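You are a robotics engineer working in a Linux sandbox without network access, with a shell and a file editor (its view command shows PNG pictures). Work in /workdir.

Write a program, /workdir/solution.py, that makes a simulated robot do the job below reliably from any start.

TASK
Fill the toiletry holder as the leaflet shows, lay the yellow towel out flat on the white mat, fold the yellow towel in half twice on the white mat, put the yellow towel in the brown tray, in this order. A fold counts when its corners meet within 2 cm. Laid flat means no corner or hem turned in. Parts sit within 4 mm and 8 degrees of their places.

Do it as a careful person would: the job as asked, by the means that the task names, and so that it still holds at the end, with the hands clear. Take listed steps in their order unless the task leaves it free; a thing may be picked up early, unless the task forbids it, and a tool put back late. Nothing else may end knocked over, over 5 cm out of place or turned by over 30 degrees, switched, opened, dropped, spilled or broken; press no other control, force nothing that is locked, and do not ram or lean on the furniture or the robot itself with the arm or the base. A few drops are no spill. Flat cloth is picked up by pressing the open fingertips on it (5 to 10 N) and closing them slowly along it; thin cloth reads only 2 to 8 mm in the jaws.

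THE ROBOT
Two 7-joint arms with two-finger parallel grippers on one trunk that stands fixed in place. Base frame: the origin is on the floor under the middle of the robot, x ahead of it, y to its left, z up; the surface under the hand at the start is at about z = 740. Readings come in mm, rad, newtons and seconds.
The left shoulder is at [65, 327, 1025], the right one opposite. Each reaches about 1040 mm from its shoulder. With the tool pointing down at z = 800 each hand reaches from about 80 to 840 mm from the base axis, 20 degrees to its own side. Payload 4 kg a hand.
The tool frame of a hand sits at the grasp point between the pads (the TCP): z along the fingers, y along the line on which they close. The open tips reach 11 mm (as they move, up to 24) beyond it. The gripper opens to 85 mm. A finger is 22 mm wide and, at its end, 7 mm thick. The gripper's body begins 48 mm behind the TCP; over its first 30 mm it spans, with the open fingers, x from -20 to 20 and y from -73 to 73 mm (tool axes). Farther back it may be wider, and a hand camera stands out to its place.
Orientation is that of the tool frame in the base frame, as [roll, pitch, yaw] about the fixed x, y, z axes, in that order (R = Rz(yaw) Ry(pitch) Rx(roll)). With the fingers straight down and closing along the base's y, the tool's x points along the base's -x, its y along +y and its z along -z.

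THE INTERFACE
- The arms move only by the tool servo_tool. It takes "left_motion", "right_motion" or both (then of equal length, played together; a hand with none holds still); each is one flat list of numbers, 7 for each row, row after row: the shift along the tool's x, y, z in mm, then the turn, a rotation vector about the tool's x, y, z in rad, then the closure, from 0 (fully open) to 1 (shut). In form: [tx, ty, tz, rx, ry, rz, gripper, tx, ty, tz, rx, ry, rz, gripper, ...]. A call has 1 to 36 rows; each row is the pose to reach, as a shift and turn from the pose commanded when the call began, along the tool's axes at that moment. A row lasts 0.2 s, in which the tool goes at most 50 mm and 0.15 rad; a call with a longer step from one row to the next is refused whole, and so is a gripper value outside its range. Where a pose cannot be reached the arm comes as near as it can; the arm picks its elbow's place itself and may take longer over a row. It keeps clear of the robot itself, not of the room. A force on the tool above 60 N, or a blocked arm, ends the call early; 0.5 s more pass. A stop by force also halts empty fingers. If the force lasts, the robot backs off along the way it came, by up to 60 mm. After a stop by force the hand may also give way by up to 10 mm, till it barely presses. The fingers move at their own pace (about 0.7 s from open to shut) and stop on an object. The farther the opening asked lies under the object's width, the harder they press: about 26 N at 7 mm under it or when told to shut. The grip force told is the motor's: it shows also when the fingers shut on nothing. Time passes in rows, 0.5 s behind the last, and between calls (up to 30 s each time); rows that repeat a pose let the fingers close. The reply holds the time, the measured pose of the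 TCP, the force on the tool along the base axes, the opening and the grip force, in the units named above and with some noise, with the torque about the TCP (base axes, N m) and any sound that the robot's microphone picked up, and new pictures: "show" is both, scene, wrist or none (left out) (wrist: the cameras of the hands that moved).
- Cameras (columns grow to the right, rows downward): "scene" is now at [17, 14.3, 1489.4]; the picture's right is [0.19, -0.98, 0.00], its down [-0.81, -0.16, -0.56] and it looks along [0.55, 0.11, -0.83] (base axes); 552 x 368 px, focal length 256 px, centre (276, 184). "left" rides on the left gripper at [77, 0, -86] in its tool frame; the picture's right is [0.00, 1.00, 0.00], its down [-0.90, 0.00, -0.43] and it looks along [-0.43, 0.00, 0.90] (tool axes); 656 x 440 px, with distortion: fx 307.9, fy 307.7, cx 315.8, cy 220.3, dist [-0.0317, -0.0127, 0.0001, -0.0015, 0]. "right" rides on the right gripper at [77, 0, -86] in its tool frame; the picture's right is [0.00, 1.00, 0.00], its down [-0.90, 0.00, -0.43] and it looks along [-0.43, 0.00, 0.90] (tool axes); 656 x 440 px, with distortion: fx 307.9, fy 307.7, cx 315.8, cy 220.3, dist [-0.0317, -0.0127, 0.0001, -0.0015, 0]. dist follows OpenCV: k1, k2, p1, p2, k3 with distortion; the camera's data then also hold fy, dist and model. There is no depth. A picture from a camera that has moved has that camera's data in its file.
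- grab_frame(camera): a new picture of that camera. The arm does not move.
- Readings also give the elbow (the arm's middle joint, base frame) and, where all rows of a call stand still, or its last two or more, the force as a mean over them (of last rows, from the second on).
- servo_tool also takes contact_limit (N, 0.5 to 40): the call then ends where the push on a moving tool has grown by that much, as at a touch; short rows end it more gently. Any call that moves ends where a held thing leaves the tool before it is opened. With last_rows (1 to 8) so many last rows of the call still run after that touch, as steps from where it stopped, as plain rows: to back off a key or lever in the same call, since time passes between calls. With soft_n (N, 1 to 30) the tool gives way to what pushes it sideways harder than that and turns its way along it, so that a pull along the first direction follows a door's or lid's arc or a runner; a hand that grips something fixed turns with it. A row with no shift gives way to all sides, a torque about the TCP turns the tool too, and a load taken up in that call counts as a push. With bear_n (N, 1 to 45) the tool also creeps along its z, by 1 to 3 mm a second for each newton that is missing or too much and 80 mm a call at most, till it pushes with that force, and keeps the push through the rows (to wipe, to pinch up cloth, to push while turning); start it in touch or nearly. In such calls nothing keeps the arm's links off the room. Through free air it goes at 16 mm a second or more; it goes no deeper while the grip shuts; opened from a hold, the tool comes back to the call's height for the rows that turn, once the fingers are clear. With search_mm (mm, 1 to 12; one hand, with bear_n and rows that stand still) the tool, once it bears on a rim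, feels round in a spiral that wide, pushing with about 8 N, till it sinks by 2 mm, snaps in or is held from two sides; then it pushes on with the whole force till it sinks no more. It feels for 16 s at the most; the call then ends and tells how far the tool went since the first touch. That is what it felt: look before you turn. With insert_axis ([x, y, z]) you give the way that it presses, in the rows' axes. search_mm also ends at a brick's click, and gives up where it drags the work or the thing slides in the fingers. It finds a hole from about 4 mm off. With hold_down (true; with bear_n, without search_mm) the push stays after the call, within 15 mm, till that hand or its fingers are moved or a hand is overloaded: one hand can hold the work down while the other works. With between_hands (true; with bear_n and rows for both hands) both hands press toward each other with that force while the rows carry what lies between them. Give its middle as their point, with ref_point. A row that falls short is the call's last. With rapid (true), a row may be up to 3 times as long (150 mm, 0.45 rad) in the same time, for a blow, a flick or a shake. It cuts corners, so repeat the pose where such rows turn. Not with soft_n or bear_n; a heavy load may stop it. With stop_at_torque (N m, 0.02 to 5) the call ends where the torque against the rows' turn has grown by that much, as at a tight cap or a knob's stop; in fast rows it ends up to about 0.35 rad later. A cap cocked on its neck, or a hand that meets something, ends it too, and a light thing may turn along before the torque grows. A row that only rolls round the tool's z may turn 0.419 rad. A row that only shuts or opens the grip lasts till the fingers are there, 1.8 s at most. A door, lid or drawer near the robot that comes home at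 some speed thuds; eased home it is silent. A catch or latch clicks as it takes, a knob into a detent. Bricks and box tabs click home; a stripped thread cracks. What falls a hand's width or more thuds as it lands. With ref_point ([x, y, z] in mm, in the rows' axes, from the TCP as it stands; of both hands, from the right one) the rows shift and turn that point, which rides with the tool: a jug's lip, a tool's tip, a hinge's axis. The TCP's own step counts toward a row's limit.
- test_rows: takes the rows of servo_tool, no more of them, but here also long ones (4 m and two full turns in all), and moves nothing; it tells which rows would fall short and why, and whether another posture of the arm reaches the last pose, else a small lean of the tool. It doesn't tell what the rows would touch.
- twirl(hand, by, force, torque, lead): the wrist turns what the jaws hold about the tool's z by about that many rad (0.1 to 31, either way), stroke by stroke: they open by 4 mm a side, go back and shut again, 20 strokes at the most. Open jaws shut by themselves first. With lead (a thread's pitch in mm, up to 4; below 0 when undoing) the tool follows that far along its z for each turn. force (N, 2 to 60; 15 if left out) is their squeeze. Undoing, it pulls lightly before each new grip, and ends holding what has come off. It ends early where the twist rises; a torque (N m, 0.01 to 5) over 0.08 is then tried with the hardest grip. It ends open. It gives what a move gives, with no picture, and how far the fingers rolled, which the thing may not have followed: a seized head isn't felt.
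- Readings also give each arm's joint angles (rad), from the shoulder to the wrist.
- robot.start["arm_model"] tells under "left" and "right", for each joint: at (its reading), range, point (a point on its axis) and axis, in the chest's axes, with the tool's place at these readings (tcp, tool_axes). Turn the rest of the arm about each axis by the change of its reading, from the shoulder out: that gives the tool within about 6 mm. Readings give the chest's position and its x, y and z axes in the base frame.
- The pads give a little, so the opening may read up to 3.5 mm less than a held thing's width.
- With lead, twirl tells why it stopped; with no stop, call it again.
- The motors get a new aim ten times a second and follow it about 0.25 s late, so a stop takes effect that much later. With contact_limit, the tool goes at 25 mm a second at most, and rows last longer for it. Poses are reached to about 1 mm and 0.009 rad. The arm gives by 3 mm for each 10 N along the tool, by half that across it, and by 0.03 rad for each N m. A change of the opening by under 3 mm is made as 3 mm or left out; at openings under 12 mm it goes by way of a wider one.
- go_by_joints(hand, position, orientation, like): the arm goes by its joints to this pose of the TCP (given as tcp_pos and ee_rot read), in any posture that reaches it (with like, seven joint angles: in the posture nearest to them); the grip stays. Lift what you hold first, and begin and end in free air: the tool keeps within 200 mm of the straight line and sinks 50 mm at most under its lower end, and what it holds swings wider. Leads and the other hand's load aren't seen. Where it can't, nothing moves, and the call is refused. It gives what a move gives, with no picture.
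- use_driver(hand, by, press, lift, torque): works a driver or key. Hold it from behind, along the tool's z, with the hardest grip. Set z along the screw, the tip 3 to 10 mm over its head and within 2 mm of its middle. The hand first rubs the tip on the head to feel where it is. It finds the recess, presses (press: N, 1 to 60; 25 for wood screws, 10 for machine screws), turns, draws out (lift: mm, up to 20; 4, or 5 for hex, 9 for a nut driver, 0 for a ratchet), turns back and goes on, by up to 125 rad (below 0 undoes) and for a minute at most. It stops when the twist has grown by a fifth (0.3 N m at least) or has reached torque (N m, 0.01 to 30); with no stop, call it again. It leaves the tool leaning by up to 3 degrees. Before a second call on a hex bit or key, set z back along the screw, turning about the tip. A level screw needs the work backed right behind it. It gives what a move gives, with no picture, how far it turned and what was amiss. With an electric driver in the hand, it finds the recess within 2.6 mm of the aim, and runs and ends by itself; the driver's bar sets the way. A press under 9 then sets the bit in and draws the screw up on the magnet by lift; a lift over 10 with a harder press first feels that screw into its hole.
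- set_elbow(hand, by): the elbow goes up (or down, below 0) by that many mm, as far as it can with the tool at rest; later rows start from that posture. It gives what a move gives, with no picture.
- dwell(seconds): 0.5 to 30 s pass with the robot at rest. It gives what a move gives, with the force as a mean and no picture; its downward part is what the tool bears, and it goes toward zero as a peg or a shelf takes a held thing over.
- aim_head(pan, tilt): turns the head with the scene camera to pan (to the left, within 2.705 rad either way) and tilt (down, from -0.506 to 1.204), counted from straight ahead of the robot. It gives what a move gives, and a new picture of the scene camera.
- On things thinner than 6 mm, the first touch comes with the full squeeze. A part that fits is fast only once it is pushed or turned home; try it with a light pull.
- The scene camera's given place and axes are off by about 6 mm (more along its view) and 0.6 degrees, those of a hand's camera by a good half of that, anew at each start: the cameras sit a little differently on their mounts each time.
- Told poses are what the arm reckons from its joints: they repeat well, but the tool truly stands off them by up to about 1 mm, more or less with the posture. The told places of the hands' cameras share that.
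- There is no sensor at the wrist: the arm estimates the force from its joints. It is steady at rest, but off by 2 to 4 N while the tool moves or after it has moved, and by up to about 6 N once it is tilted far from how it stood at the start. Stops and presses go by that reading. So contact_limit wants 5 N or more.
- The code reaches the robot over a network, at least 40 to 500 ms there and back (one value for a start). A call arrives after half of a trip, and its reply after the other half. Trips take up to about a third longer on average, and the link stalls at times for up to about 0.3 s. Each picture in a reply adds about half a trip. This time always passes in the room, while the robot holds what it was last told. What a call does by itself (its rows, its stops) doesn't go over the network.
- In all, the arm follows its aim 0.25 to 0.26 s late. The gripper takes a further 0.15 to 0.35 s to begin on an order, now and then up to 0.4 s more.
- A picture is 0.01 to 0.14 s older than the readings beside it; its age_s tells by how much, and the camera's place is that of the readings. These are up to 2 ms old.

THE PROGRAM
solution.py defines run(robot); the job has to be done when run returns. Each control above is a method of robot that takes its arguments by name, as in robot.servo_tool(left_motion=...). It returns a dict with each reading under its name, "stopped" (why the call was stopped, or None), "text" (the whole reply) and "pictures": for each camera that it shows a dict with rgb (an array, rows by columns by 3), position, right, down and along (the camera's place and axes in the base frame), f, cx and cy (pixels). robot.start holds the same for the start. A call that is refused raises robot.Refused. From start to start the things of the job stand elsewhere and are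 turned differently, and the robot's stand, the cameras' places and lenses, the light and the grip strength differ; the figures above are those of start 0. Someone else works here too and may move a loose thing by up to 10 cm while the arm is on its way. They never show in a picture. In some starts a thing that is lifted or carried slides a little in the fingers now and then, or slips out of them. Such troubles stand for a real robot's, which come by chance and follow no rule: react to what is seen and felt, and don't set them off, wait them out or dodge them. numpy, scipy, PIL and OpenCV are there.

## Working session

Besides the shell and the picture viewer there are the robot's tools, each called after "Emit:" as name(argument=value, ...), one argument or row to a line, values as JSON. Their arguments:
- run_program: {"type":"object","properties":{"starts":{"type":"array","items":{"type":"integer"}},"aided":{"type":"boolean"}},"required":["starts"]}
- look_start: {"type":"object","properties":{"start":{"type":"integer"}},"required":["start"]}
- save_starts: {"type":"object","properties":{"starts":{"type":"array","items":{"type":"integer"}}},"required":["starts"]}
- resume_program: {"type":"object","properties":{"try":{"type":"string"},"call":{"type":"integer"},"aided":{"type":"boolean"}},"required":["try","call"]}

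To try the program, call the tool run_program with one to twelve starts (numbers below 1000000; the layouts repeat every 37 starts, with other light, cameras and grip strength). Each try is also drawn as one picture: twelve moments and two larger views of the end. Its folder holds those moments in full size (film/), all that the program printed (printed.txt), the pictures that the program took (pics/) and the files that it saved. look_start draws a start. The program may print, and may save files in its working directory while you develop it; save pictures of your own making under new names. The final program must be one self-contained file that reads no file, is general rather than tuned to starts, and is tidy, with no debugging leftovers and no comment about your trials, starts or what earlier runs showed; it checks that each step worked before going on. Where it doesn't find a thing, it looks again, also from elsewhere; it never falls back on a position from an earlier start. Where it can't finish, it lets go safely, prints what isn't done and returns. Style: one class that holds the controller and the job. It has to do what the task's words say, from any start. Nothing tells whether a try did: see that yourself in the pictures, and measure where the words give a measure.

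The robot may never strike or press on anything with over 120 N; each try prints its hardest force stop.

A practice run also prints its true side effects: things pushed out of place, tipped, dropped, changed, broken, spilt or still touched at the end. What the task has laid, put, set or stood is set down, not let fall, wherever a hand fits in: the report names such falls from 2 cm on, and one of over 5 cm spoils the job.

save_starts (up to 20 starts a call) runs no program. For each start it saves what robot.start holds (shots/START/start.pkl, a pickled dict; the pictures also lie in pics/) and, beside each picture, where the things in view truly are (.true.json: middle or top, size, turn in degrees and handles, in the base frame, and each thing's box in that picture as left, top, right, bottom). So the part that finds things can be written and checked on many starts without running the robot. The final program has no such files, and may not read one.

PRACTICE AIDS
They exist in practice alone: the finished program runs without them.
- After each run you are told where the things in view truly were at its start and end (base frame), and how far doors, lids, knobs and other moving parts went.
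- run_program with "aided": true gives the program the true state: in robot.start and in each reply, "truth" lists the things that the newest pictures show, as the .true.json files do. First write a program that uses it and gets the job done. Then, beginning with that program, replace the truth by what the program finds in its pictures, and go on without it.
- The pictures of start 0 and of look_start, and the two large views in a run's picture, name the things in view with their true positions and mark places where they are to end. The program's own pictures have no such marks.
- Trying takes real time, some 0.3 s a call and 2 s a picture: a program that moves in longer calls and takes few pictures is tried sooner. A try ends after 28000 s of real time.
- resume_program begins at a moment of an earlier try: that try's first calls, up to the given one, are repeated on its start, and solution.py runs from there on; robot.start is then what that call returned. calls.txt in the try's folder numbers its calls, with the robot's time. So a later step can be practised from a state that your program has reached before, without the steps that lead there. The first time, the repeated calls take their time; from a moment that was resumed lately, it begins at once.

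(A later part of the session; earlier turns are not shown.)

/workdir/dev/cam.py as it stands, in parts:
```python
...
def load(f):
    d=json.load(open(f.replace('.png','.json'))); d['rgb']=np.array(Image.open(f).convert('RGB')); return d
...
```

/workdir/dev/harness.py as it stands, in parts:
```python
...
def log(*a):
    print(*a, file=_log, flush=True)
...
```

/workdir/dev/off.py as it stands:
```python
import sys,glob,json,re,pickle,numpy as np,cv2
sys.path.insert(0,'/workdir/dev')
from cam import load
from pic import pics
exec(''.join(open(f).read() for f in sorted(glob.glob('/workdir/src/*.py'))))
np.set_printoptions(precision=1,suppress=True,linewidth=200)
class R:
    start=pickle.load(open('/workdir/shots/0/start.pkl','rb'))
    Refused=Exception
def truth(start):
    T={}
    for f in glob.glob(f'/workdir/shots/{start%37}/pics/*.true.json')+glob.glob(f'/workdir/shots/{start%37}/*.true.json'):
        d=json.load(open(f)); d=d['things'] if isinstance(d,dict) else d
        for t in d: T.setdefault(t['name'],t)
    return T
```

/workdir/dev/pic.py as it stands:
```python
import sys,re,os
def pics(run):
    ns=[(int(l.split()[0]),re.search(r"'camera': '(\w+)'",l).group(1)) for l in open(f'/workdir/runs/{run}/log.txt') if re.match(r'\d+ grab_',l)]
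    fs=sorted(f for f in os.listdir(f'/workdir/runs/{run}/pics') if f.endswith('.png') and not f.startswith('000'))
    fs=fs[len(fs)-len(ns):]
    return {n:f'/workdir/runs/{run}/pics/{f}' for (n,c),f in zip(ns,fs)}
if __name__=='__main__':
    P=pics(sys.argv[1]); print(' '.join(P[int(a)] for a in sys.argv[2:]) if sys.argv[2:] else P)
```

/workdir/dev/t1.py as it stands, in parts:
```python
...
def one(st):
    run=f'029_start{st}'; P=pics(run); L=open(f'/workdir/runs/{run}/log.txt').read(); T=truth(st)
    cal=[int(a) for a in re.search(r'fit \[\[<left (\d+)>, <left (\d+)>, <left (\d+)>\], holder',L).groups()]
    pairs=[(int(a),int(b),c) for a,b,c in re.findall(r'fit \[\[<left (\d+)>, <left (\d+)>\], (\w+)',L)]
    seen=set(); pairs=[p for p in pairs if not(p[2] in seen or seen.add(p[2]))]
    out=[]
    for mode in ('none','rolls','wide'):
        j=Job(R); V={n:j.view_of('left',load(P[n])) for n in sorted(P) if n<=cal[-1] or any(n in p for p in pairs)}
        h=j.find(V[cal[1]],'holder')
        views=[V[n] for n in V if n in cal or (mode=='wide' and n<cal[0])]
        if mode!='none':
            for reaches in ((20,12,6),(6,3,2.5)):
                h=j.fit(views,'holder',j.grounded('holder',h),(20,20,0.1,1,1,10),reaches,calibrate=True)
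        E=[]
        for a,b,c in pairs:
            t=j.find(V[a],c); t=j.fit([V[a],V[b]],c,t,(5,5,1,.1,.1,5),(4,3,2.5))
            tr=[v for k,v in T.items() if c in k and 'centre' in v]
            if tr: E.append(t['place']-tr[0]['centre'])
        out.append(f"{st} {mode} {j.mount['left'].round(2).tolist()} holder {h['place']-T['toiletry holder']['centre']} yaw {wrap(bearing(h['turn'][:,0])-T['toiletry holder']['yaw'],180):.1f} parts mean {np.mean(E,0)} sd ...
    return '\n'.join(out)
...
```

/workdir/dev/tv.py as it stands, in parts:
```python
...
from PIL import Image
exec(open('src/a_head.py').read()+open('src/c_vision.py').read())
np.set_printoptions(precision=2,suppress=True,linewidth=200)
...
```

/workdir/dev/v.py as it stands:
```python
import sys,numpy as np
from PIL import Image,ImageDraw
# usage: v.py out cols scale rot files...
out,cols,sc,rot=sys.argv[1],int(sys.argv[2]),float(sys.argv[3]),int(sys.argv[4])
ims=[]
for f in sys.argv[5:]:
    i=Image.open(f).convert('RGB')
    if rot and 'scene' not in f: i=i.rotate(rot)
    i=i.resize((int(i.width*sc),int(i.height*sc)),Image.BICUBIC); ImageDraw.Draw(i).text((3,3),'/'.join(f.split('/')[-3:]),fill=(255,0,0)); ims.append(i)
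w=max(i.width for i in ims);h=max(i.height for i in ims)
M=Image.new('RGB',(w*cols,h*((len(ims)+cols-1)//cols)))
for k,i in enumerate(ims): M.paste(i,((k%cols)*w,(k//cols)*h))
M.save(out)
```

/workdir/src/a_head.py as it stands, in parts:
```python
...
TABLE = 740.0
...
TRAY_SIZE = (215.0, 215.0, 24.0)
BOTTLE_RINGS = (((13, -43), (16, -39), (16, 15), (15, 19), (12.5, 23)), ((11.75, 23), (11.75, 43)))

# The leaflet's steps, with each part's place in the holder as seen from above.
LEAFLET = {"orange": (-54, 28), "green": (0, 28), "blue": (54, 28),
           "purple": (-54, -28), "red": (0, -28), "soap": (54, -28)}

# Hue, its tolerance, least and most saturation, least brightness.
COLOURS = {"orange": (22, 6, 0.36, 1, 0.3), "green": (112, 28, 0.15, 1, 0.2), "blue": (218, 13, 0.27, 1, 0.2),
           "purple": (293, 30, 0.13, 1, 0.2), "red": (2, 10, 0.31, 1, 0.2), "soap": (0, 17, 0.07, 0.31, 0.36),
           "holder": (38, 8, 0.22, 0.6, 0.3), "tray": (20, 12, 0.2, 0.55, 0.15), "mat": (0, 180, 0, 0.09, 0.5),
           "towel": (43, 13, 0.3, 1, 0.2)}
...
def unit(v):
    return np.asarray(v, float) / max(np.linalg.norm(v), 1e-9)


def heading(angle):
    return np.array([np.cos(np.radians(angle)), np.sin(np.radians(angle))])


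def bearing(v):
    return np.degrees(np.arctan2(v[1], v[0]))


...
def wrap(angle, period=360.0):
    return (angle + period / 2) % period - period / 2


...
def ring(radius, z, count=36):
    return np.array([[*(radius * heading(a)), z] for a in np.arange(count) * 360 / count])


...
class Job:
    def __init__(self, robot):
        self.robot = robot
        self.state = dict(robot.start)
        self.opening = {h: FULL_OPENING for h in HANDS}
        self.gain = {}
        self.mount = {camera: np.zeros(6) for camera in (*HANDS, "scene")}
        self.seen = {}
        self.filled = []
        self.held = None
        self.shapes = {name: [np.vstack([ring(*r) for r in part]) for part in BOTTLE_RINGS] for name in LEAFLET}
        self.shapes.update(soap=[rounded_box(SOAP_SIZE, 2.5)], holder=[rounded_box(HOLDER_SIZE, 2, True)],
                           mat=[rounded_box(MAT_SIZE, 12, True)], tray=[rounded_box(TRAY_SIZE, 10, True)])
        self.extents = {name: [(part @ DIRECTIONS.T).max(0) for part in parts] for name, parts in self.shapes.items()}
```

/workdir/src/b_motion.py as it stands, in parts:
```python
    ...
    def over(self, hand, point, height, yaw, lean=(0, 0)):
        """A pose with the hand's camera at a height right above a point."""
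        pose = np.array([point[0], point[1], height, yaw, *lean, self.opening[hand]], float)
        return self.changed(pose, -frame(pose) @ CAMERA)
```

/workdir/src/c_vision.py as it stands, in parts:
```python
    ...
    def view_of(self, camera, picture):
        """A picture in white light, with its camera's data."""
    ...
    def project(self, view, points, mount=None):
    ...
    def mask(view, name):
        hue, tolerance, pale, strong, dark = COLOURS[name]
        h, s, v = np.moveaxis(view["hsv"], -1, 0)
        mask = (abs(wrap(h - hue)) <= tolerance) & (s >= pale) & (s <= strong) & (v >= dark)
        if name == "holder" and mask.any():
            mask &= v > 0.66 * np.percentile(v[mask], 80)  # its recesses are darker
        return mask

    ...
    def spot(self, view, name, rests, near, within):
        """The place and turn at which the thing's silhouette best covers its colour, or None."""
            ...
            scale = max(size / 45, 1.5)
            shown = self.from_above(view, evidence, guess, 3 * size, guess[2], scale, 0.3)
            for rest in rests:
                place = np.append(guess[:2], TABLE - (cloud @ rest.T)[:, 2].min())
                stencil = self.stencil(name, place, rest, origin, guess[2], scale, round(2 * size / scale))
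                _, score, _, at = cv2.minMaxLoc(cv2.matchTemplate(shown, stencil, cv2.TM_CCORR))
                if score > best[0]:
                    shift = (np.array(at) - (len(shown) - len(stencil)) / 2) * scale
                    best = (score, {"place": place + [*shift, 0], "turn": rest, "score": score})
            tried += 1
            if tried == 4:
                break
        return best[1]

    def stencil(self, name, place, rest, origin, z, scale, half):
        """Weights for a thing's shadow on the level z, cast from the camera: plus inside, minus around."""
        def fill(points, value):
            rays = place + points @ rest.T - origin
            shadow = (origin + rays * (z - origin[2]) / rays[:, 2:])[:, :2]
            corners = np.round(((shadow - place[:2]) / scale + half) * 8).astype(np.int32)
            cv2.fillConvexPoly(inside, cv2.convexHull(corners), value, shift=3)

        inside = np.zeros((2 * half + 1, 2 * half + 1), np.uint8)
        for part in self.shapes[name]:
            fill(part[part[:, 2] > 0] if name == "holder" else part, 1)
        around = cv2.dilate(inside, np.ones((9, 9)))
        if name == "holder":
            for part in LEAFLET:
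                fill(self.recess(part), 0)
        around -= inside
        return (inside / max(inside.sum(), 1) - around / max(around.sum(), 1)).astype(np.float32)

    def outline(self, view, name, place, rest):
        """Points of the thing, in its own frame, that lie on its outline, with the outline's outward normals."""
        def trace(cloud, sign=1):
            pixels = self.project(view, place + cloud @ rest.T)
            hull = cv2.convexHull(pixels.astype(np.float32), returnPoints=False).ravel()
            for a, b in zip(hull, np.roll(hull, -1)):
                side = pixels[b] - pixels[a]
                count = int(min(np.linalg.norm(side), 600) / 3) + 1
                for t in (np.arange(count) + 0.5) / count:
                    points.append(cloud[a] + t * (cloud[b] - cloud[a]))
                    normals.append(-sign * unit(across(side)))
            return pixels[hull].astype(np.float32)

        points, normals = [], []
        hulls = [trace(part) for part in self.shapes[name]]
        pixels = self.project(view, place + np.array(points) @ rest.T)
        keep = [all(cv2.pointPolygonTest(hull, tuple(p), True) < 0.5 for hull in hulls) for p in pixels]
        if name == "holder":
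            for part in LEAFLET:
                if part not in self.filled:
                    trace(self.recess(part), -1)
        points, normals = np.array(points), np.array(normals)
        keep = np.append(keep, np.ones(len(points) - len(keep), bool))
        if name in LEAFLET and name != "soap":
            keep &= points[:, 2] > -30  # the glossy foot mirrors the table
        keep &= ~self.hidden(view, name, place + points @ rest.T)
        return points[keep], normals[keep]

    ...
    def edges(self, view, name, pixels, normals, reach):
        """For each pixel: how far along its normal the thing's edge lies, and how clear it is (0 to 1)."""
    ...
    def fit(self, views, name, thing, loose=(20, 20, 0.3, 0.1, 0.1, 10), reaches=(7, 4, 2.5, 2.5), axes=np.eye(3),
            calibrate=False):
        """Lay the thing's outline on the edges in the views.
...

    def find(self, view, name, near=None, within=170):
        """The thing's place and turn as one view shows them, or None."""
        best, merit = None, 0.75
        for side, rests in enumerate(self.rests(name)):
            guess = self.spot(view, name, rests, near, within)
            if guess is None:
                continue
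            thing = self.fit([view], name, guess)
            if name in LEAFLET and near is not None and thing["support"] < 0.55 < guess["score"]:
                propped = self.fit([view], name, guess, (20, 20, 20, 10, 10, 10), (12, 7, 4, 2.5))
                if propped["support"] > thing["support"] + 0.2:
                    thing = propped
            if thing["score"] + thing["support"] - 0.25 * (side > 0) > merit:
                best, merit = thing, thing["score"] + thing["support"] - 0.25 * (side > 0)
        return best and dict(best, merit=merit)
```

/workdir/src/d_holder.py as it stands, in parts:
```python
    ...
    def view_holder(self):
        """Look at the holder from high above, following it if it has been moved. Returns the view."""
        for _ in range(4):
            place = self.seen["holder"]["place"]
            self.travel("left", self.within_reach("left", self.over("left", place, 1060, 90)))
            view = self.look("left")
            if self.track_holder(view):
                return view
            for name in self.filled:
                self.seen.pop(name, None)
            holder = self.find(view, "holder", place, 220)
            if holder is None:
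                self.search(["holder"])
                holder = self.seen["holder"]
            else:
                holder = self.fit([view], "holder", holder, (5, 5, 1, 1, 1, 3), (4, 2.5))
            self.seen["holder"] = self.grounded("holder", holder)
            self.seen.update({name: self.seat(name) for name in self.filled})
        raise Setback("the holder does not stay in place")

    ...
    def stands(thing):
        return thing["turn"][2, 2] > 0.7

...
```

```bash
cd /workdir && cat > dev/t3.py <<'E'
exec(open('/workdir/dev/off.py').read())
from PIL import Image
def crop(j,v,p,name,half=70,thing=None):
    c=j.project(v,np.array(p,float)).astype(int)
    rgb=(np.clip(v['rgb'],0,1)*255*1.3).clip(0,255).astype(np.uint8); m=j.mask(v,name)
    big=lambda a:cv2.resize(cv2.getRectSubPix(a,(2*half,2*half),(float(c[0]),float(c[1]))),None,fx=1.6,fy=1.6)
    hue=(np.clip((wrap(v['hsv'][...,0]-COLOURS[name][0])+20)/40,0,1)*255).astype(np.uint8)
    return np.vstack([big(rgb),big(np.dstack([m*255]*3).astype(np.uint8)),big(cv2.applyColorMap(hue,cv2.COLORMAP_JET)[...,::-1].copy())])
out=[]
for st,n,name,p in ((2,35,'orange',(660,373,756)),(2,39,'orange',(660,373,756)),(10,48,'orange',(668,441,756)),(27,52,'orange',(701,305,756)),(40,38,'orange',(590,414,756)),(29,161,'purple',(505,385,791))):
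    P=pics(f'030_start{st}'); j=Job(R); j.view_of('left',load(P[min(P)])); v=j.view_of('left',load(P[n])); out.append(crop(j,v,p,name))
Image.fromarray(np.hstack(out)).save('/tmp/a.png')
E
python3 dev/t3.py
```

```text
(no output)
```

View /tmp/a.png

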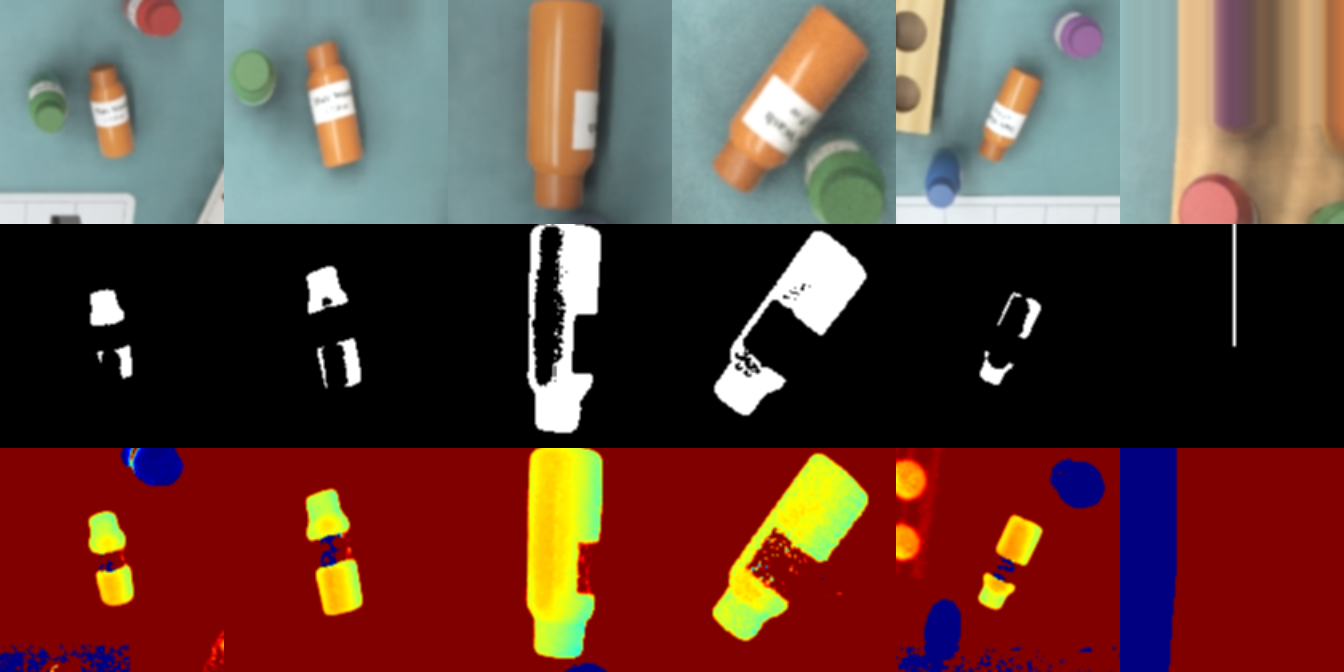

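```bash
cd /workdir && python3 - <<'E'
s=open('src/c_vision.py').read()
s=s.replace('''        if name == "holder" and mask.any():''','''        if name == "orange":
            mask |= (abs(h - 29) <= 4) & (s > 0.5) & (v >= dark)  # yellower where the light falls on it
        if name == "holder" and mask.any():''')
s=s.replace('''        around -= inside
''','''        around -= inside
        if name in BOTTLES and rest[2, 2] < 0.7:
            fill(np.vstack([ring(16, -LABEL / 2), ring(16, LABEL / 2)]), 0)
''')
s=s.replace('''        if name in LEAFLET and name != "soap":
            keep &= points[:, 2] > -30  # the glossy foot mirrors the table
''','''        if name in BOTTLES:  # the glossy foot of a standing bottle mirrors the table
            keep &= points[:, 2] > -30 if rest[2, 2] > 0.7 else abs(points[:, 2]) > LABEL / 2
''')
open('src/c_vision.py','w').write(s)
s=open('src/a_head.py').read()
s=s.replace('''"soap": (54, -28)}
''','''"soap": (54, -28)}
BOTTLES = [name for name in LEAFLET if name != "soap"]
''').replace('''((11.75, 23), (11.75, 43)))
''','''((11.75, 23), (11.75, 43)))
LABEL = 22.0
''')
s=s.replace("for part in BOTTLE_RINGS] for name in LEAFLET}","for part in BOTTLE_RINGS] for name in BOTTLES}")
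open('src/a_head.py','w').write(s)
s=open('src/b_motion.py').read()
s=s.replace('''        """A pose with the hand's camera at a height right above a point."""
        pose = np.array([point[0], point[1], height, yaw, *lean, self.opening[hand]], float)
''','''        """A pose with the hand's camera at a height above a point, which it sees clear of the fingers."""
        aside = max(0.22 - unit(lean) @ heading(yaw) * np.tan(np.radians(np.linalg.norm(lean))), 0) * (height - TABLE)
        pose = np.array([*(point[:2] + aside * heading(yaw)), height, yaw, *lean, self.opening[hand]], float)
''')
open('src/b_motion.py','w').write(s)
s=open('src/d_holder.py').read()
s=s.replace('self.over("left", place, 1060, 90)','self.over("left", place, 1080, 90)')
open('src/d_holder.py','w').write(s)
E
cat > dev/t4.py <<'E'
exec(open('/workdir/dev/off.py').read())
from multiprocessing import Pool
def one(a):
    st,p=a; run=f'030_start{st}'; P=pics(run); L=open(f'/workdir/runs/{run}/log.txt').read()
    ns=sorted({(int(n),c) for c,n in re.findall(r'find \[<(left|right) (\d+)>, orange',L) if int(n)>30})[:11]
    j=Job(R); j.view_of('left',load(P[min(P)])); o=[]
    for n,c in ns:
        t=j.find(j.view_of(c,load(P[n])),'orange')
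        o.append('%d%s:'%(n,c[0])+('-' if t is None else '%s%.0f/%.2f'%('U' if j.stands(t) else 'L%d,'%bearing(t['turn'][:,2]),np.linalg.norm(t['place']-p),t['merit'])))
    return f'{st} '+' '.join(o)
with Pool(2) as p: print('\n'.join(p.map(one,[(2,(660,373,756)),(10,(668,441,756)),(27,(701,305,756)),(40,(590,414,756))])))
E
python3 dev/t4.py; grep -B6 -m1 "topple failed" runs/030_start10/log.txt | cut -c1-200
```

```text
2 35l:L105,4/1.39 37l:L105,1/1.37 39l:L105,6/1.31 41l:- 43l:L105,3/1.19 45l:- 47l:- 50r:U638/0.89 52r:-
10 38l:L-92,0/1.21 40l:L-92,3/1.31 48l:L-92,1/1.09 50l:L-92,0/1.26 52l:L-92,3/1.31 54l:L-92,1/1.09 56l:L-92,0/1.29 58l:L-92,3/1.15 60l:L-92,1/1.11 68l:- 70l:L-92,0/1.39
27 40l:L-129,2/1.16 42l:L-130,4/0.94 44l:U40/1.20 52l:U39/1.19 60l:U39/1.10 71l:U39/1.02 82l:U39/1.09 93l:U39/1.09 104l:U39/1.09 115l:U39/1.20 126l:U39/1.09
40 38l:U40/1.10 40l:L-112,1/1.17 42l:L-112,5/0.94 44l:U47/0.85 46l:L-113,4/1.01 48l:- 50l:- 53r:- 55r:-
      TRUE pink soap bar [593.0, 571.0, 763.0] 114.0 0
30 grab_ {'camera': 'left'}   None 111
  . take [soap] -> None
31 servo  l n10 p[611.8, 562.1, 806.8] F[-1.1, -0.4, 0.8] w19.9 g27.9  70.7 115
    > left hand out of reach, approached as far as the arm can: row 7 (row 7: joint 6 at its end (1 is at the shoulder); short by 4.0 mm and 0.122 rad)
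      TRUE pink soap bar [593.0, 570.0, 779.0] 113.0 25
topple failed a move ended early: out of reach
```

```bash
cd /workdir && cat > dev/t5.py <<'E'
exec(open('/workdir/dev/off.py').read())
from PIL import Image
def overlay(j,v,name,t,half=75,k=3):
    c=j.project(v,t['place']).astype(int); rgb=(v['rgb']*255*1.3).clip(0,255).astype(np.uint8)
    im=cv2.resize(cv2.getRectSubPix(rgb,(2*half+1,2*half+1),(float(c[0]),float(c[1]))),None,fx=k,fy=k)
    pts,nr=j.outline(v,name,t['place'],t['turn']); px=j.project(v,t['place']+pts@t['turn'].T); off,w=j.edges(v,name,px,nr,2.5)
    for p,o,ww in zip(px,off,w): cv2.circle(im,tuple(((p-c+half+.5)*k).astype(int).tolist()),2,(0,0,255) if ww>0 and abs(o*ww)<1 else (255,0,0),-1)
    return im
if __name__=='__main__':
  out=[]
  for st,n,name in ((27,52,'orange'),(10,48,'orange'),(40,38,'orange')):
    P=pics(f'030_start{st}'); j=Job(R); j.view_of('left',load(P[min(P)])); v=j.view_of('left',load(P[n])); col=[]
    for rests in j.rests(name):
        g=j.spot(v,name,rests,None,0); t=j.fit([v],name,g); print(st,t['place'],t['score'],t['support']); col.append(overlay(j,v,name,t))
    out.append(np.vstack(col))
  Image.fromarray(np.hstack(out)).save('/tmp/a.png')
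E
python3 dev/t5.py
```

```text
27 [717.7 327.5 783. ] 0.7998205423355103 0.3939393939393939
27 [701.7 308.6 756. ] 0.7973730564117432 0.5420560747663551
10 [672.3 464.2 783. ] 0.6183973550796509 0.35714285714285715
10 [668.8 441.5 756. ] 0.7609718441963196 0.5833333333333334
40 [592.7 443.8 783. ] 0.5211992263793945 0.5806451612903226
40 [589.2 409.7 756. ] 0.6680588126182556 0.6666666666666666
```

View /tmp/a.png

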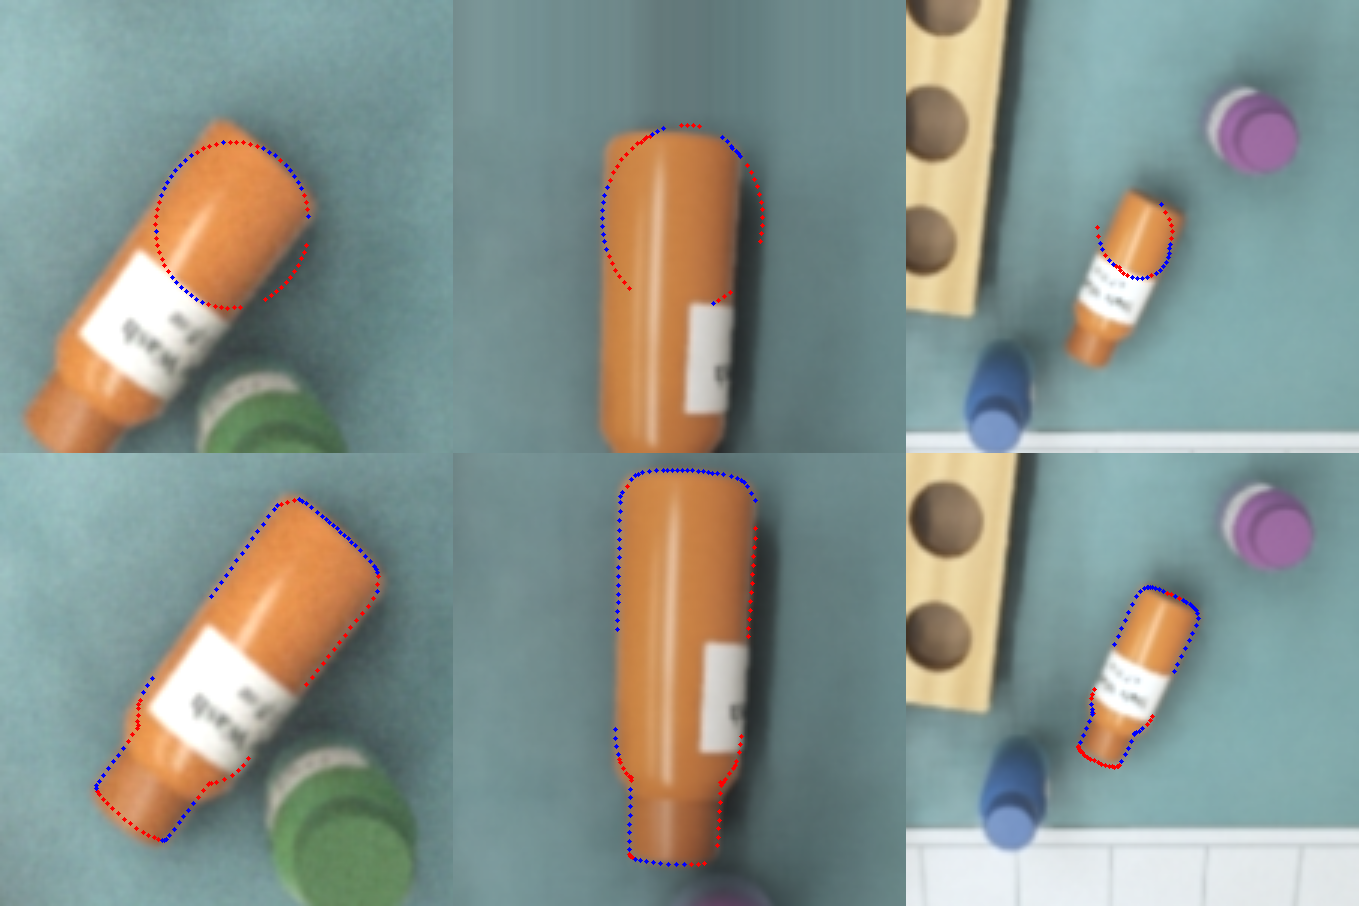

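```bash
cd /workdir && python3 - <<'E'
s=open('src/c_vision.py').read()
s=s.replace('''best = (score, {"place": place + [*shift, 0], "turn": rest, "score": score})''','''best = (score, {"place": place + [*shift, 0], "turn": rest, "score": score,
                                    "covered": score * np.sum(stencil > 0)})''')
old=s[s.index("    def find(self"):]
new='''    def find(self, view, name, near=None, within=170):
        """The thing's place and turn as one view shows them, or None."""
        options = []
        for side, rests in enumerate(self.rests(name)):
            guess = self.spot(view, name, rests, near, within)
            if guess is None:
                continue
            thing = self.fit([view], name, guess)
            if name in LEAFLET and near is not None and thing["support"] < 0.5 and guess["score"] > 0.55:
                propped = self.fit([view], name, guess, (20, 20, 20, 10, 10, 10), (12, 7, 4, 2.5))
                if propped["support"] > thing["support"] + 0.25:
                    thing = propped
            options.append(dict(thing, merit=thing["score"] + thing["support"] - 0.2 * (side > 0)))
        return max((thing for thing in options if thing["merit"] > 0.75), default=None,
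                   key=lambda thing: thing["merit"] + 0.5 * np.log(thing["covered"]))
'''
s=s.replace(old,new)
open('src/c_vision.py','w').write(s)
E
python3 dev/t4.py
cat > dev/t6.py <<'E'
exec(open('/workdir/dev/off.py').read())
from multiprocessing import Pool
def one(st):
    run=f'029_start{st}'; P=pics(run); L=open(f'/workdir/runs/{run}/log.txt').read(); T=truth(st)
    Q=re.findall(r'find \[<left (\d+)>, (orange|green|blue|purple|red|soap)',L)
    seen=set(); o=[]; j=Job(R); j.view_of('left',load(P[min(P)]))
    for n,c in Q:
        if (c,int(n)<10) in seen: continue
        seen.add((c,int(n)<10)); t=j.find(j.view_of('left',load(P[int(n)])),c); tr=[v for k,v in T.items() if c in k and 'centre' in v]
        o.append(c[0]+':'+('-' if t is None else '%s%.0f/%.1f'%('' if j.stands(t) else 'LYING',np.linalg.norm(t['place']-tr[0]['centre']) if tr else -1,t['merit'])))
    return f'{st} '+' '.join(o)
with Pool(2) as p: print('\n'.join(p.map(one,[1,2,3,6,10,16,27,29])))
E
python3 dev/t6.py
```

```text
2 35l:L105,4/1.44 37l:L105,1/1.42 39l:L105,6/1.36 41l:- 43l:L105,3/1.24 45l:- 47l:- 50r:L37,623/0.87 52r:-
10 38l:L-92,0/1.26 40l:L-92,3/1.36 48l:L-92,1/1.14 50l:L-92,0/1.31 52l:L-92,3/1.36 54l:L-92,1/1.14 56l:L-92,0/1.34 58l:L-92,3/1.20 60l:L-92,1/1.16 68l:- 70l:L-92,0/1.44
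27 40l:L-129,2/1.21 42l:L-130,4/0.99 44l:L-128,3/1.23 52l:L-128,4/1.14 60l:L-128,3/1.08 71l:U39/1.02 82l:U39/1.09 93l:L-128,3/1.02 104l:U39/1.09 115l:U39/1.20 126l:U39/1.09
40 38l:L-112,4/1.13 40l:L-112,1/1.22 42l:L-112,5/0.99 44l:L-113,5/0.90 46l:L-113,4/1.06 48l:- 50l:- 53r:- 55r:-
1 o:3/1.6 g:3/1.5 b:3/1.5 p:2/1.5 r:2/1.6 s:4/1.9 o:0/1.9 g:2/1.9 b:1/1.9 p:0/1.9 r:1/1.9 s:2/1.8
2 o:4/1.7 g:5/1.5 b:8/1.4 p:6/1.9 r:4/1.5 s:6/1.8 o:6/1.9 g:5/1.9 b:6/1.9 p:6/1.9
3 o:7/1.6 g:8/1.4 b:6/1.6 p:7/1.6 r:6/1.3 s:6/1.8 o:5/1.9 g:4/1.8 b:5/1.9 p:4/1.9 r:5/1.9 s:4/1.8
6 o:4/1.4 g:LYING38/0.9 b:3/1.3 p:4/1.7 r:3/1.6 s:2/1.7 o:2/1.9 g:2/1.9 b:3/1.9 p:3/1.9 r:2/1.9 s:2/1.8
10 o:2/1.7 g:2/1.5 b:2/1.3 p:3/1.6 r:1/1.8 s:1/1.8 o:1/1.9 g:1/1.9 b:1/1.9
16 o:5/1.6 g:6/1.1 b:5/1.4 p:5/1.6 r:4/1.7 s:4/1.9 o:5/1.9 g:4/1.9 b:4/1.9 p:4/1.9 r:4/1.9 s:5/1.8
27 o:1/1.5 g:17/0.9 b:2/1.6 p:5/1.6 r:2/1.7 s:4/1.9 o:3/2.0 g:2/1.9 b:3/1.9 p:0/1.9
29 o:7/1.7 g:4/1.6 b:9/1.6 p:6/1.5 r:6/1.7 s:10/1.7 o:7/1.3 g:7/1.9 b:1/1.2 p:6/1.9
```

```bash
cd /workdir && ls runs; for r in 011 012 013 014 021; do echo "=== $r"; awk '/^def run/{f=1} f' runs/${r}_start0/solution.py; grep TOWEL runs/${r}_start0/printed.txt | cut -c1-200; done
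```

```text
002_start1
004_start0
005_start0
006_start0
007_start0
008_start0
009_start0
010_start0
011_start0
012_start0
013_start0
014_start0
015_start0
016_start0
017_start0
018_start0
019_start0
020_start0
021_start0
022_start0
023_start0
024_start0
025_start0
026_start0
027_start1
027_start2
027_start3
027_start4
027_start5
027_start6
028_start0
028_start13
028_start27
028_start6
029_start1
029_start10
029_start16
029_start2
029_start27
029_start29
029_start3
029_start6
030_start10
030_start2
030_start27
030_start29
030_start40
030_start45
=== 011
def run(robot):
    b=B(robot)
    b.g={'left':1.0,'right':1.0}
    def both(x,z,t,g=None,half=118,yc=150):
        return dict(left=at([x,yc+half,z],down(90,(t,0)),g),right=at([x,yc-half,z],down(90,(t,0)),g))
    W=[both(620,1040,20),both(700,1020,30),both(690,985,30),both(600,890,25),both(480,790,15),both(440,760,12),both(415,752,12)]
    b.path(left=[w['left'] for w in W],right=[w['right'] for w in W],step=30,hold=1)
    b.pic('scene')
    b.go(**both(415,752,12,clos(40)),hold=2)
    b.pic('right')
    b.go(**both(410,860,12))
    b.go(left=([450,480,1000],down(90)),right=([530,-30,1000],down(-0+90-90,(0,0))))
    b.pic('scene'); b.pic('right')
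2    TOWEL [528.0, 150.0, 748.0] [[404.0, 22.0, 745.0], [660.0, 7.0, 745.0], [634.0, 139.0, 751.0], [413.0, 262.0, 768.0]] 0.74 779.0
4    TOWEL [527.0, 151.0, 747.0] [[377.0, 34.0, 745.0], [660.0, 7.0, 745.0], [632.0, 139.0, 751.0], [396.0, 262.0, 767.0]] 0.78 775.0
7    TOWEL [527.0, 151.0, 747.0] [[377.0, 34.0, 745.0], [660.0, 7.0, 745.0], [632.0, 139.0, 751.0], [385.0, 265.0, 764.0]] 0.79 771.0
8    TOWEL [527.0, 151.0, 747.0] [[377.0, 34.0, 745.0], [660.0, 7.0, 745.0], [632.0, 139.0, 751.0], [385.0, 265.0, 764.0]] 0.79 771.0
=== 012
def run(robot):
    b=B(robot)
    b.pic('scene')
    T=b.thing('yellow towel'); C=np.array(T['own_corners'])[:,:2]; A,Bc=C[0],C[1]
    u=unit(Bc-A); v=np.array([-u[1],u[0]]); yaw=np.degrees(np.arctan2(u[1],u[0]))
    PA=A+12*u+26*v; PB=Bc-12*u+26*v
    b.path(left=[([*PA,850],down(yaw),clos(40)),([*PA,769],)],right=[([*PB,850],down(yaw),clos(40)),([*PB,769],)])
    pinch2(b,['left','right'],40,n=10)
    b.pic('left')
    if min(b.st['right_gripper_width'],b.st['left_gripper_width'])<1: return
    def both(x,z,t,g=None,half=129,yc=150,a=-90):
        e=np.array([np.cos(np.radians(a)),np.sin(np.radians(a))])*half
        return dict(left=at([x-e[0],yc-e[1],z],down(a,(t,0)),g),right=at([x+e[0],yc+e[1],z],down(a,(t,0)),g))
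    M=(PA+PB)/2
    W=[both(M[0],850,0,yc=M[1]+20,a=yaw,half=126),both(520,1030,0,yc=100,a=-30,half=126),both(600,1030,15,a=-70),both(700,1020,30),both(690,985,30),both(600,890,25),both(480,790,15),both(440,760,12),both(412,752,12)]
    b.path(left=[w['left'] for w in W],right=[w['right'] for w in W],step=35,hold=1)
    b.pic('scene')
    b.go(**both(412,752,12,clos(40)),hold=2)
    b.go(**both(410,860,12))
    b.go(left=([450,480,1000],down(0)),right=([530,-30,1000],down(0)))
    b.pic('scene'); b.pic('right')
1    TOWEL [527.0, 151.0, 747.0] [[377.0, 34.0, 745.0], [660.0, 7.0, 745.0], [632.0, 139.0, 751.0], [385.0, 265.0, 764.0]] 0.79 771.0
4    TOWEL [529.0, 143.0, 747.0] [[380.0, 49.0, 743.0], [663.0, 24.0, 743.0], [636.0, 127.0, 752.0], [384.0, 243.0, 762.0]] 0.74 769.0
6    TOWEL [509.0, 105.0, 870.0] [[389.0, 149.0, 986.0], [642.0, 31.0, 947.0], [638.0, 93.0, 745.0], [367.0, 182.0, 761.0]] 0.22 1010.0
10    TOWEL [578.0, 64.0, 758.0] [[515.0, 75.0, 759.0], [557.0, 12.0, 760.0], [717.0, 66.0, 743.0], [444.0, 127.0, 753.0]] 0.33 799.0
11    TOWEL [578.0, 64.0, 758.0] [[515.0, 75.0, 759.0], [557.0, 12.0, 760.0], [717.0, 66.0, 743.0], [444.0, 127.0, 753.0]] 0.33 799.0
=== 013
def run(robot):
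    b=B(robot)
    PA,PB=b.pose('left')[0][:2],b.pose('right')[0][:2]; yaw=-5.5
    def both(x,z,t,g=None,half=129,yc=150,a=-90):
        e=np.array([np.cos(np.radians(a)),np.sin(np.radians(a))])*half
        return dict(left=fit('left',[x-e[0],yc-e[1],z],a,(t,0),g),right=fit('right',[x+e[0],yc+e[1],z],a,(t,0),g))
    M=(PA+PB)/2
    W=[both(M[0],850,0,yc=M[1]+20,a=yaw,half=126),both(520,1030,0,yc=100,a=-30,half=126),both(600,1030,15,a=-70),both(700,1020,30),both(690,985,30),both(600,890,25),both(480,790,15),both(440,760,12),both(412,752,12)]
    b.path(left=[w['left'] for w in W],right=[w['right'] for w in W],step=35,hold=1)
    b.pic('scene')
    if b.pose('left')[0][2]>800: return
    b.go(**both(412,752,12,clos(40)),hold=2)
    b.go(**both(410,860,12))
    b.go(left=([450,480,1000],down(0)),right=([530,-30,1000],down(0)))
    b.pic('scene'); b.pic('right')
2    TOWEL [524.0, 148.0, 746.0] [[422.0, 301.0, 743.0], [422.0, 9.0, 743.0], [661.0, 6.0, 745.0], [660.0, 296.0, 749.0]] 0.92 762.0
6    TOWEL [524.0, 148.0, 746.0] [[426.0, 300.0, 745.0], [433.0, 9.0, 746.0], [661.0, 6.0, 745.0], [660.0, 296.0, 749.0]] 0.92 759.0
7    TOWEL [524.0, 148.0, 746.0] [[426.0, 300.0, 745.0], [433.0, 9.0, 746.0], [661.0, 6.0, 745.0], [660.0, 296.0, 749.0]] 0.92 759.0
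=== 014
def run(robot):
    b=B(robot)
    PA,PB=b.pose('left')[0][:2],b.pose('right')[0][:2]; yaw=-5.5
    M=(PA+PB)/2
    seq(b,[both(M[0],850,0,yc=M[1]+20,a=yaw,half=126),both(520,1030,0,yc=100,a=-30,half=126),both(600,1030,15,a=-70),both(700,1020,30),both(690,985,30),both(600,890,20),both(480,800,5),both(405,775,0)],step=40,hold=0)
    seq(b,[both(412,760,0),both(422,747,0)],step=10,hold=0)
    b.pic('right')
    seq(b,[both(422-5*i,745,0,clos(10*i)) for i in range(1,6)]+[both(390,745,0,clos(50)),both(390,790,0,clos(50)),both(390,850,0,clos(40))],hold=0)
    b.pic('scene')
    T=b.thing('yellow towel'); C=np.array(T['own_corners'])[:,:2]
    x0=(C[0,0]+C[1,0])/2; x1=(C[2,0]+C[3,0])/2; yc=C[:,1].mean()
    if x1-x0<280: return
    seq(b,[both(x0+26,790,0,clos(40),133,yc),both(x0+26,745,0,clos(40),133,yc)],hold=0)
    pinch2(b,['left','right'],40,n=10)
    xm=(x0+x1)/2; r=xm-x0-26
    W=[both(xm-r*np.cos(a)+10*a/np.pi,752+r*0.8*np.sin(a),0,None,132,yc) for a in np.radians([15,40,65,90,115,140,160])]+[both(x1-26,765,-10,None,132,yc)]
    seq(b,W,step=30,hold=1)
    b.pic('right')
    seq(b,[both(x1-26,765,-10,clos(50),132,yc)],hold=3)
    b.pic('right')
    seq(b,[both(x1-26,850,-10,clos(50),132,yc)],hold=0)
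    b.go(left=([450,480,1000],down(0)),right=([560,100,980],down(0)))
    b.pic('right')
3    TOWEL [514.0, 149.0, 747.0] [[408.0, 299.0, 745.0], [407.0, 12.0, 746.0], [645.0, 3.0, 745.0], [647.0, 293.0, 750.0]] 0.88 767.0
5    TOWEL [498.0, 148.0, 745.0] [[353.0, 301.0, 745.0], [350.0, 12.0, 743.0], [634.0, 2.0, 745.0], [640.0, 291.0, 750.0]] 1.0 754.0
9    TOWEL [574.0, 149.0, 750.0] [[598.0, 301.0, 754.0], [601.0, 12.0, 750.0], [623.0, 4.0, 744.0], [623.0, 295.0, 745.0]] 0.44 774.0
11    TOWEL [575.0, 149.0, 750.0] [[594.0, 300.0, 756.0], [603.0, 13.0, 757.0], [623.0, 4.0, 745.0], [623.0, 296.0, 746.0]] 0.45 779.0
14    TOWEL [575.0, 149.0, 750.0] [[594.0, 300.0, 756.0], [603.0, 13.0, 757.0], [623.0, 4.0, 745.0], [623.0, 296.0, 746.0]] 0.45 779.0
=== 021
def run(robot):
    b=B(robot)
    b.pic('scene')
    b.path(left=[at([600,230,800],down(0),clos(40)),at([600,230,744],down(0))],right=[at([600,40,800],down(0),clos(40)),at([600,40,744],down(0))],hold=0)
    b.rows({h:[b.pose(h)+(clos(40),)]*3+[(b.pose(h)[0]+[4*i,0,0],b.pose(h)[1],clos(40)) for i in range(1,10)] for h in('left','right')},bear_n=5)
    b.go(left=at([636,230,800],down(0)),right=at([636,40,800],down(0)))
    b.go(left=at([660,230,860],down(0)),right=at([420,40,860],down(0)))
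    b.pic('scene')
    for p in [(40,0,0,10),(40,6,6,10),(56,6,6,10),(56,-6,-6,10),(72,6,6,10),(40,12,12,10)]: trial(b,*p)
1    TOWEL [498.0, 148.0, 745.0] [[353.0, 301.0, 745.0], [350.0, 12.0, 743.0], [634.0, 2.0, 745.0], [640.0, 291.0, 750.0]] 1.0 754.0
6    TOWEL [532.0, 148.0, 745.0] [[382.0, 299.0, 745.0], [380.0, 11.0, 745.0], [670.0, 2.0, 745.0], [674.0, 291.0, 750.0]] 1.0 750.0
9    TOWEL [535.0, 149.0, 746.0] [[385.0, 287.0, 746.0], [382.0, 31.0, 745.0], [673.0, 17.0, 745.0], [679.0, 272.0, 749.0]] 0.92 762.0
12    TOWEL [534.0, 149.0, 745.0] [[386.0, 299.0, 745.0], [385.0, 15.0, 745.0], [672.0, 9.0, 745.0], [676.0, 286.0, 748.0]] 0.99 752.0
15    TOWEL [536.0, 152.0, 746.0] [[387.0, 290.0, 746.0], [384.0, 32.0, 745.0], [675.0, 21.0, 745.0], [680.0, 272.0, 749.0]] 0.92 758.0
18    TOWEL [535.0, 153.0, 745.0] [[391.0, 304.0, 745.0], [386.0, 21.0, 745.0], [672.0, 12.0, 745.0], [678.0, 286.0, 748.0]] 0.99 754.0
21    TOWEL [538.0, 157.0, 747.0] [[393.0, 293.0, 746.0], [385.0, 53.0, 745.0], [673.0, 28.0, 745.0], [684.0, 264.0, 748.0]] 0.86 769.0
24    TOWEL [536.0, 156.0, 746.0] [[391.0, 307.0, 745.0], [387.0, 27.0, 745.0], [670.0, 14.0, 745.0], [681.0, 285.0, 748.0]] 0.96 759.0
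27    TOWEL [539.0, 155.0, 747.0] [[392.0, 287.0, 746.0], [388.0, 50.0, 745.0], [676.0, 35.0, 745.0], [685.0, 262.0, 750.0]] 0.84 770.0
30    TOWEL [536.0, 154.0, 746.0] [[392.0, 306.0, 745.0], [389.0, 22.0, 745.0], [671.0, 13.0, 745.0], [678.0, 286.0, 748.0]] 0.98 759.0
33    TOWEL [539.0, 157.0, 748.0] [[392.0, 280.0, 746.0], [389.0, 56.0, 745.0], [677.0, 40.0, 745.0], [685.0, 254.0, 749.0]] 0.8 776.0
36    TOWEL [536.0, 156.0, 746.0] [[394.0, 308.0, 745.0], [389.0, 26.0, 745.0], [669.0, 13.0, 745.0], [678.0, 287.0, 748.0]] 0.96 760.0
39    TOWEL [537.0, 159.0, 747.0] [[389.0, 290.0, 746.0], [383.0, 50.0, 745.0], [673.0, 30.0, 745.0], [682.0, 268.0, 748.0]] 0.88 768.0
42    TOWEL [535.0, 160.0, 747.0] [[389.0, 306.0, 745.0], [384.0, 40.0, 745.0], [672.0, 25.0, 745.0], [677.0, 287.0, 748.0]] 0.94 761.0
```

```bash
cd /workdir && for r in 008 009 010; do echo "=== $r"; awk '/^def run/{f=1} f' runs/${r}_start0/solution.py | head -24; grep TOWEL runs/${r}_start0/printed.txt | cut -c1-160; done; ls runs/011_start0/pics runs/014_start0/pics runs/027_start1/pics runs/023_start0/pics runs/026_start0/pics | grep -v json | tr '\n' ' '
python3 dev/v.py /tmp/a.png 2 1 0 runs/027_start1/pics/005_right.png runs/027_start1/pics/006_right.png $(ls runs/011_start0/pics/*right.png | tail -1) $(ls runs/013_start0/pics/*right.png | tail -1)
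```

```text
=== 008
def run(robot):
    b=B(robot)
    b.pic('scene')
    T=b.thing('yellow towel'); C=np.array(T['own_corners'])
    A,D=C[0],C[3]
    b.path(left=[([D[0]+12,D[1]-18,830],down(10),clos(50)),([D[0]+12,D[1]-18,768],)])
    b.pinch('left',50,n=4)
    b.path(left=[([D[0]+20,D[1],830],),([D[0]+80,D[1]+110,940],down(45))],step=30)
    b.pic('scene')
    T=b.thing('yellow towel'); C=np.array(T['own_corners']); A,Bc=C[0],C[1]
    u=(Bc-A)[:2]; u/=np.linalg.norm(u); v=np.array([-u[1],u[0]]); d=(u+v)/2**.5
    yaw=np.degrees(np.arctan2(d[1],d[0]))-90; print('yaw',yaw)
    yaw=max(yaw,-125)
    P=A[:2]+18*d
    b.go(right=([P[0],P[1],860],down(yaw),clos(50)))
    b.pic('right')
    b.go(right=([P[0],P[1],768],))
    b.pinch('right',50,n=4)
    b.pic('right')
    if b.st['right_gripper_width']<1: return
    pl=b.pose('left')[0]
    b.path(right=[([P[0],P[1],850],),([560,30,1080],down(-90))],left=[(pl,),([560,260,1080],down(90))],step=30,hold=3)
    b.pic('scene')
    b.go(left=([560,275,1080],),right=([560,20,1080],),step=10,hold=3)
1    TOWEL [440.0, -202.0, 752.0] [[359.0, -99.0, 743.0], [433.0, -375.0, 745.0], [514.0, -292.0, 743.0], [450.0, -35.0, 761.0]] 0.46 773.0
5    TOWEL [491.0, 6.0, 782.0] [[461.0, 137.0, 745.0], [439.0, -147.0, 747.0], [453.0, -86.0, 773.0], [523.0, 70.0, 931.0]] 0.32 941.0
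7    TOWEL [492.0, 8.0, 782.0] [[461.0, 137.0, 745.0], [439.0, -147.0, 747.0], [453.0, -85.0, 772.0], [527.0, 81.0, 927.0]] 0.32 937.0
10    TOWEL [492.0, 8.0, 781.0] [[461.0, 137.0, 745.0], [439.0, -147.0, 747.0], [453.0, -85.0, 772.0], [528.0, 80.0, 926.0]] 0.32 937.0
=== 009
def run(robot):
    b=B(robot)
    pl=b.pose('left')[0]
    b.go(left=at([pl[0],pl[1],765],down(15,(-28,-18))),step=30)
    b.pic('scene')
    T=b.thing('yellow towel'); C=np.array(T['own_corners']); A,Bc=C[0],C[1]
    u=(Bc-A)[:2]; u/=np.linalg.norm(u); v=np.array([-u[1],u[0]]); d=(u+v)/2**.5
    yaw=np.degrees(np.arctan2(d[1],d[0]))-90; print('yaw',yaw)
    yaw=max(yaw,-125)
    P=A[:2]+18*d
    b.go(right=([P[0],P[1],860],down(yaw),clos(50)))
    b.pic('right')
    b.go(right=([P[0],P[1],766],))
    b.pinch('right',50,n=4)
    b.pic('right')
    if b.st['right_gripper_width']<1: return
    b.path(right=[([P[0],P[1]-20,850],),([450,-80,1000],down(-100)),([600,30,1090],down(-90))],left=[at([pl[0]+30,pl[1]+50,850],down(25,(-25,-18))),([520,110,1000],down(60,(-10,-10))),([600,260,1090],down(90))],step=30,hold=3)
    b.pic('scene')
    b.go(left=([600,275,1090],),right=([600,20,1090],),step=10,hold=3)
    b.pic('scene');b.pic('right')
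2    TOWEL [441.0, -188.0, 753.0] [[355.0, -93.0, 743.0], [432.0, -362.0, 744.0], [508.0, -277.0, 743.0], [464.0, -49.0, 778.0]] 0.43 788.0
4    TOWEL [441.0, -188.0, 753.0] [[355.0, -93.0, 743.0], [432.0, -362.0, 744.0], [508.0, -277.0, 743.0], [464.0, -49.0, 778.0]] 0.43 788.0
7    TOWEL [433.0, -177.0, 752.0] [[332.0, -82.0, 743.0], [432.0, -348.0, 745.0], [508.0, -276.0, 744.0], [464.0, -49.0, 778.0]] 0.47 788.0
=== 010
def run(robot):
    b=B(robot)
    pl=b.pose('left')[0]+24*b.pose('left')[1][:,2]
    b.pic('scene')
    T=b.thing('yellow towel'); C=np.array(T['own_corners']); A,Bc=C[0],C[1]
    u=(Bc-A)[:2]; u/=np.linalg.norm(u); v=np.array([-u[1],u[0]]); d=(u+v)/2**.5
    yaw=np.degrees(np.arctan2(v[1],v[0])); print('yaw',yaw)
    P=A[:2]+30*u+8*v
    b.path(right=[([P[0]-30,P[1]-30,900],down(yaw),clos(40)),([P[0],P[1],800],),([P[0],P[1],768],)])
    b.pic('right')
    b.pinch('right',40,n=5)
    b.pic('right')
    if b.st['right_gripper_width']<1: return
    b.path(right=[([P[0],P[1]-20,850],),([450,-80,1000],down(55)),([600,30,1090],down(90))],left=[at([pl[0]+30,pl[1]+50,850],down(25,(-25,-18))),([540,120,1000],down(60,(-10,-10))),([600,260,1090],down(90))],step=30,hold=3)
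    b.pic('scene')
    b.go(left=([600,270,1090],),right=([600,30,1090],),step=10,hold=3)
    b.pic('scene');b.pic('right')
1    TOWEL [441.0, -188.0, 753.0] [[355.0, -93.0, 743.0], [432.0, -362.0, 744.0], [508.0, -277.0, 743.0], [464.0, -49.0, 778.0]] 0.43 788.0
3    TOWEL [441.0, -188.0, 753.0] [[356.0, -93.0, 742.0], [432.0, -362.0, 744.0], [508.0, -277.0, 743.0], [464.0, -49.0, 778.0]] 0.43 788.0
5    TOWEL [440.0, -184.0, 753.0] [[362.0, -107.0, 741.0], [428.0, -354.0, 744.0], [508.0, -277.0, 744.0], [464.0, -49.0, 778.0]] 0.43 788.0
7    TOWEL [604.0, 149.0, 950.0] [[576.0, 17.0, 1052.0], [605.0, 6.0, 813.0], [649.0, 251.0, 837.0], [598.0, 254.0, 1083.0]] 0.15 1093.0
9    TOWEL [608.0, 153.0, 952.0] [[577.0, 19.0, 1053.0], [609.0, 9.0, 814.0], [635.0, 258.0, 838.0], [598.0, 258.0, 1083.0]] 0.16 1094.0
10    TOWEL [605.0, 152.0, 951.0] [[577.0, 19.0, 1052.0], [603.0, 10.0, 813.0], [646.0, 254.0, 838.0], [598.0, 258.0, 1083.0]] 0.14 1094.0
runs/011_start0/pics: 024_scene.png 026_right.png 030_scene.png 031_right.png  runs/014_start0/pics: 038_right.png 041_scene.png 046_right.png 049_right.png 052_right.png  runs/023_start0/pics: 051_scene.png 054_scene.png 059_scene.png 061_scene.png 063_scene.png 064_right.png 066_scene.png 068_scene.png 070_right.png  runs/026_start0/pics: 066_right.png 067_scene.png 071_scene.png 072_left.png 074_scene.png 075_left.png 077_scene.png 078_left.png 080_left.png  runs/027_start1/pics: 000_left.png 000_right.png 000_scene.png 005_left.png 005_right.png 005_scene.png 006_left.png 006_right.png 007_left.png 008_left.png 010_left.png 011_left.png 013_left.png 014_left.png 016_left.png 017_left.png 019_left.png 
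```

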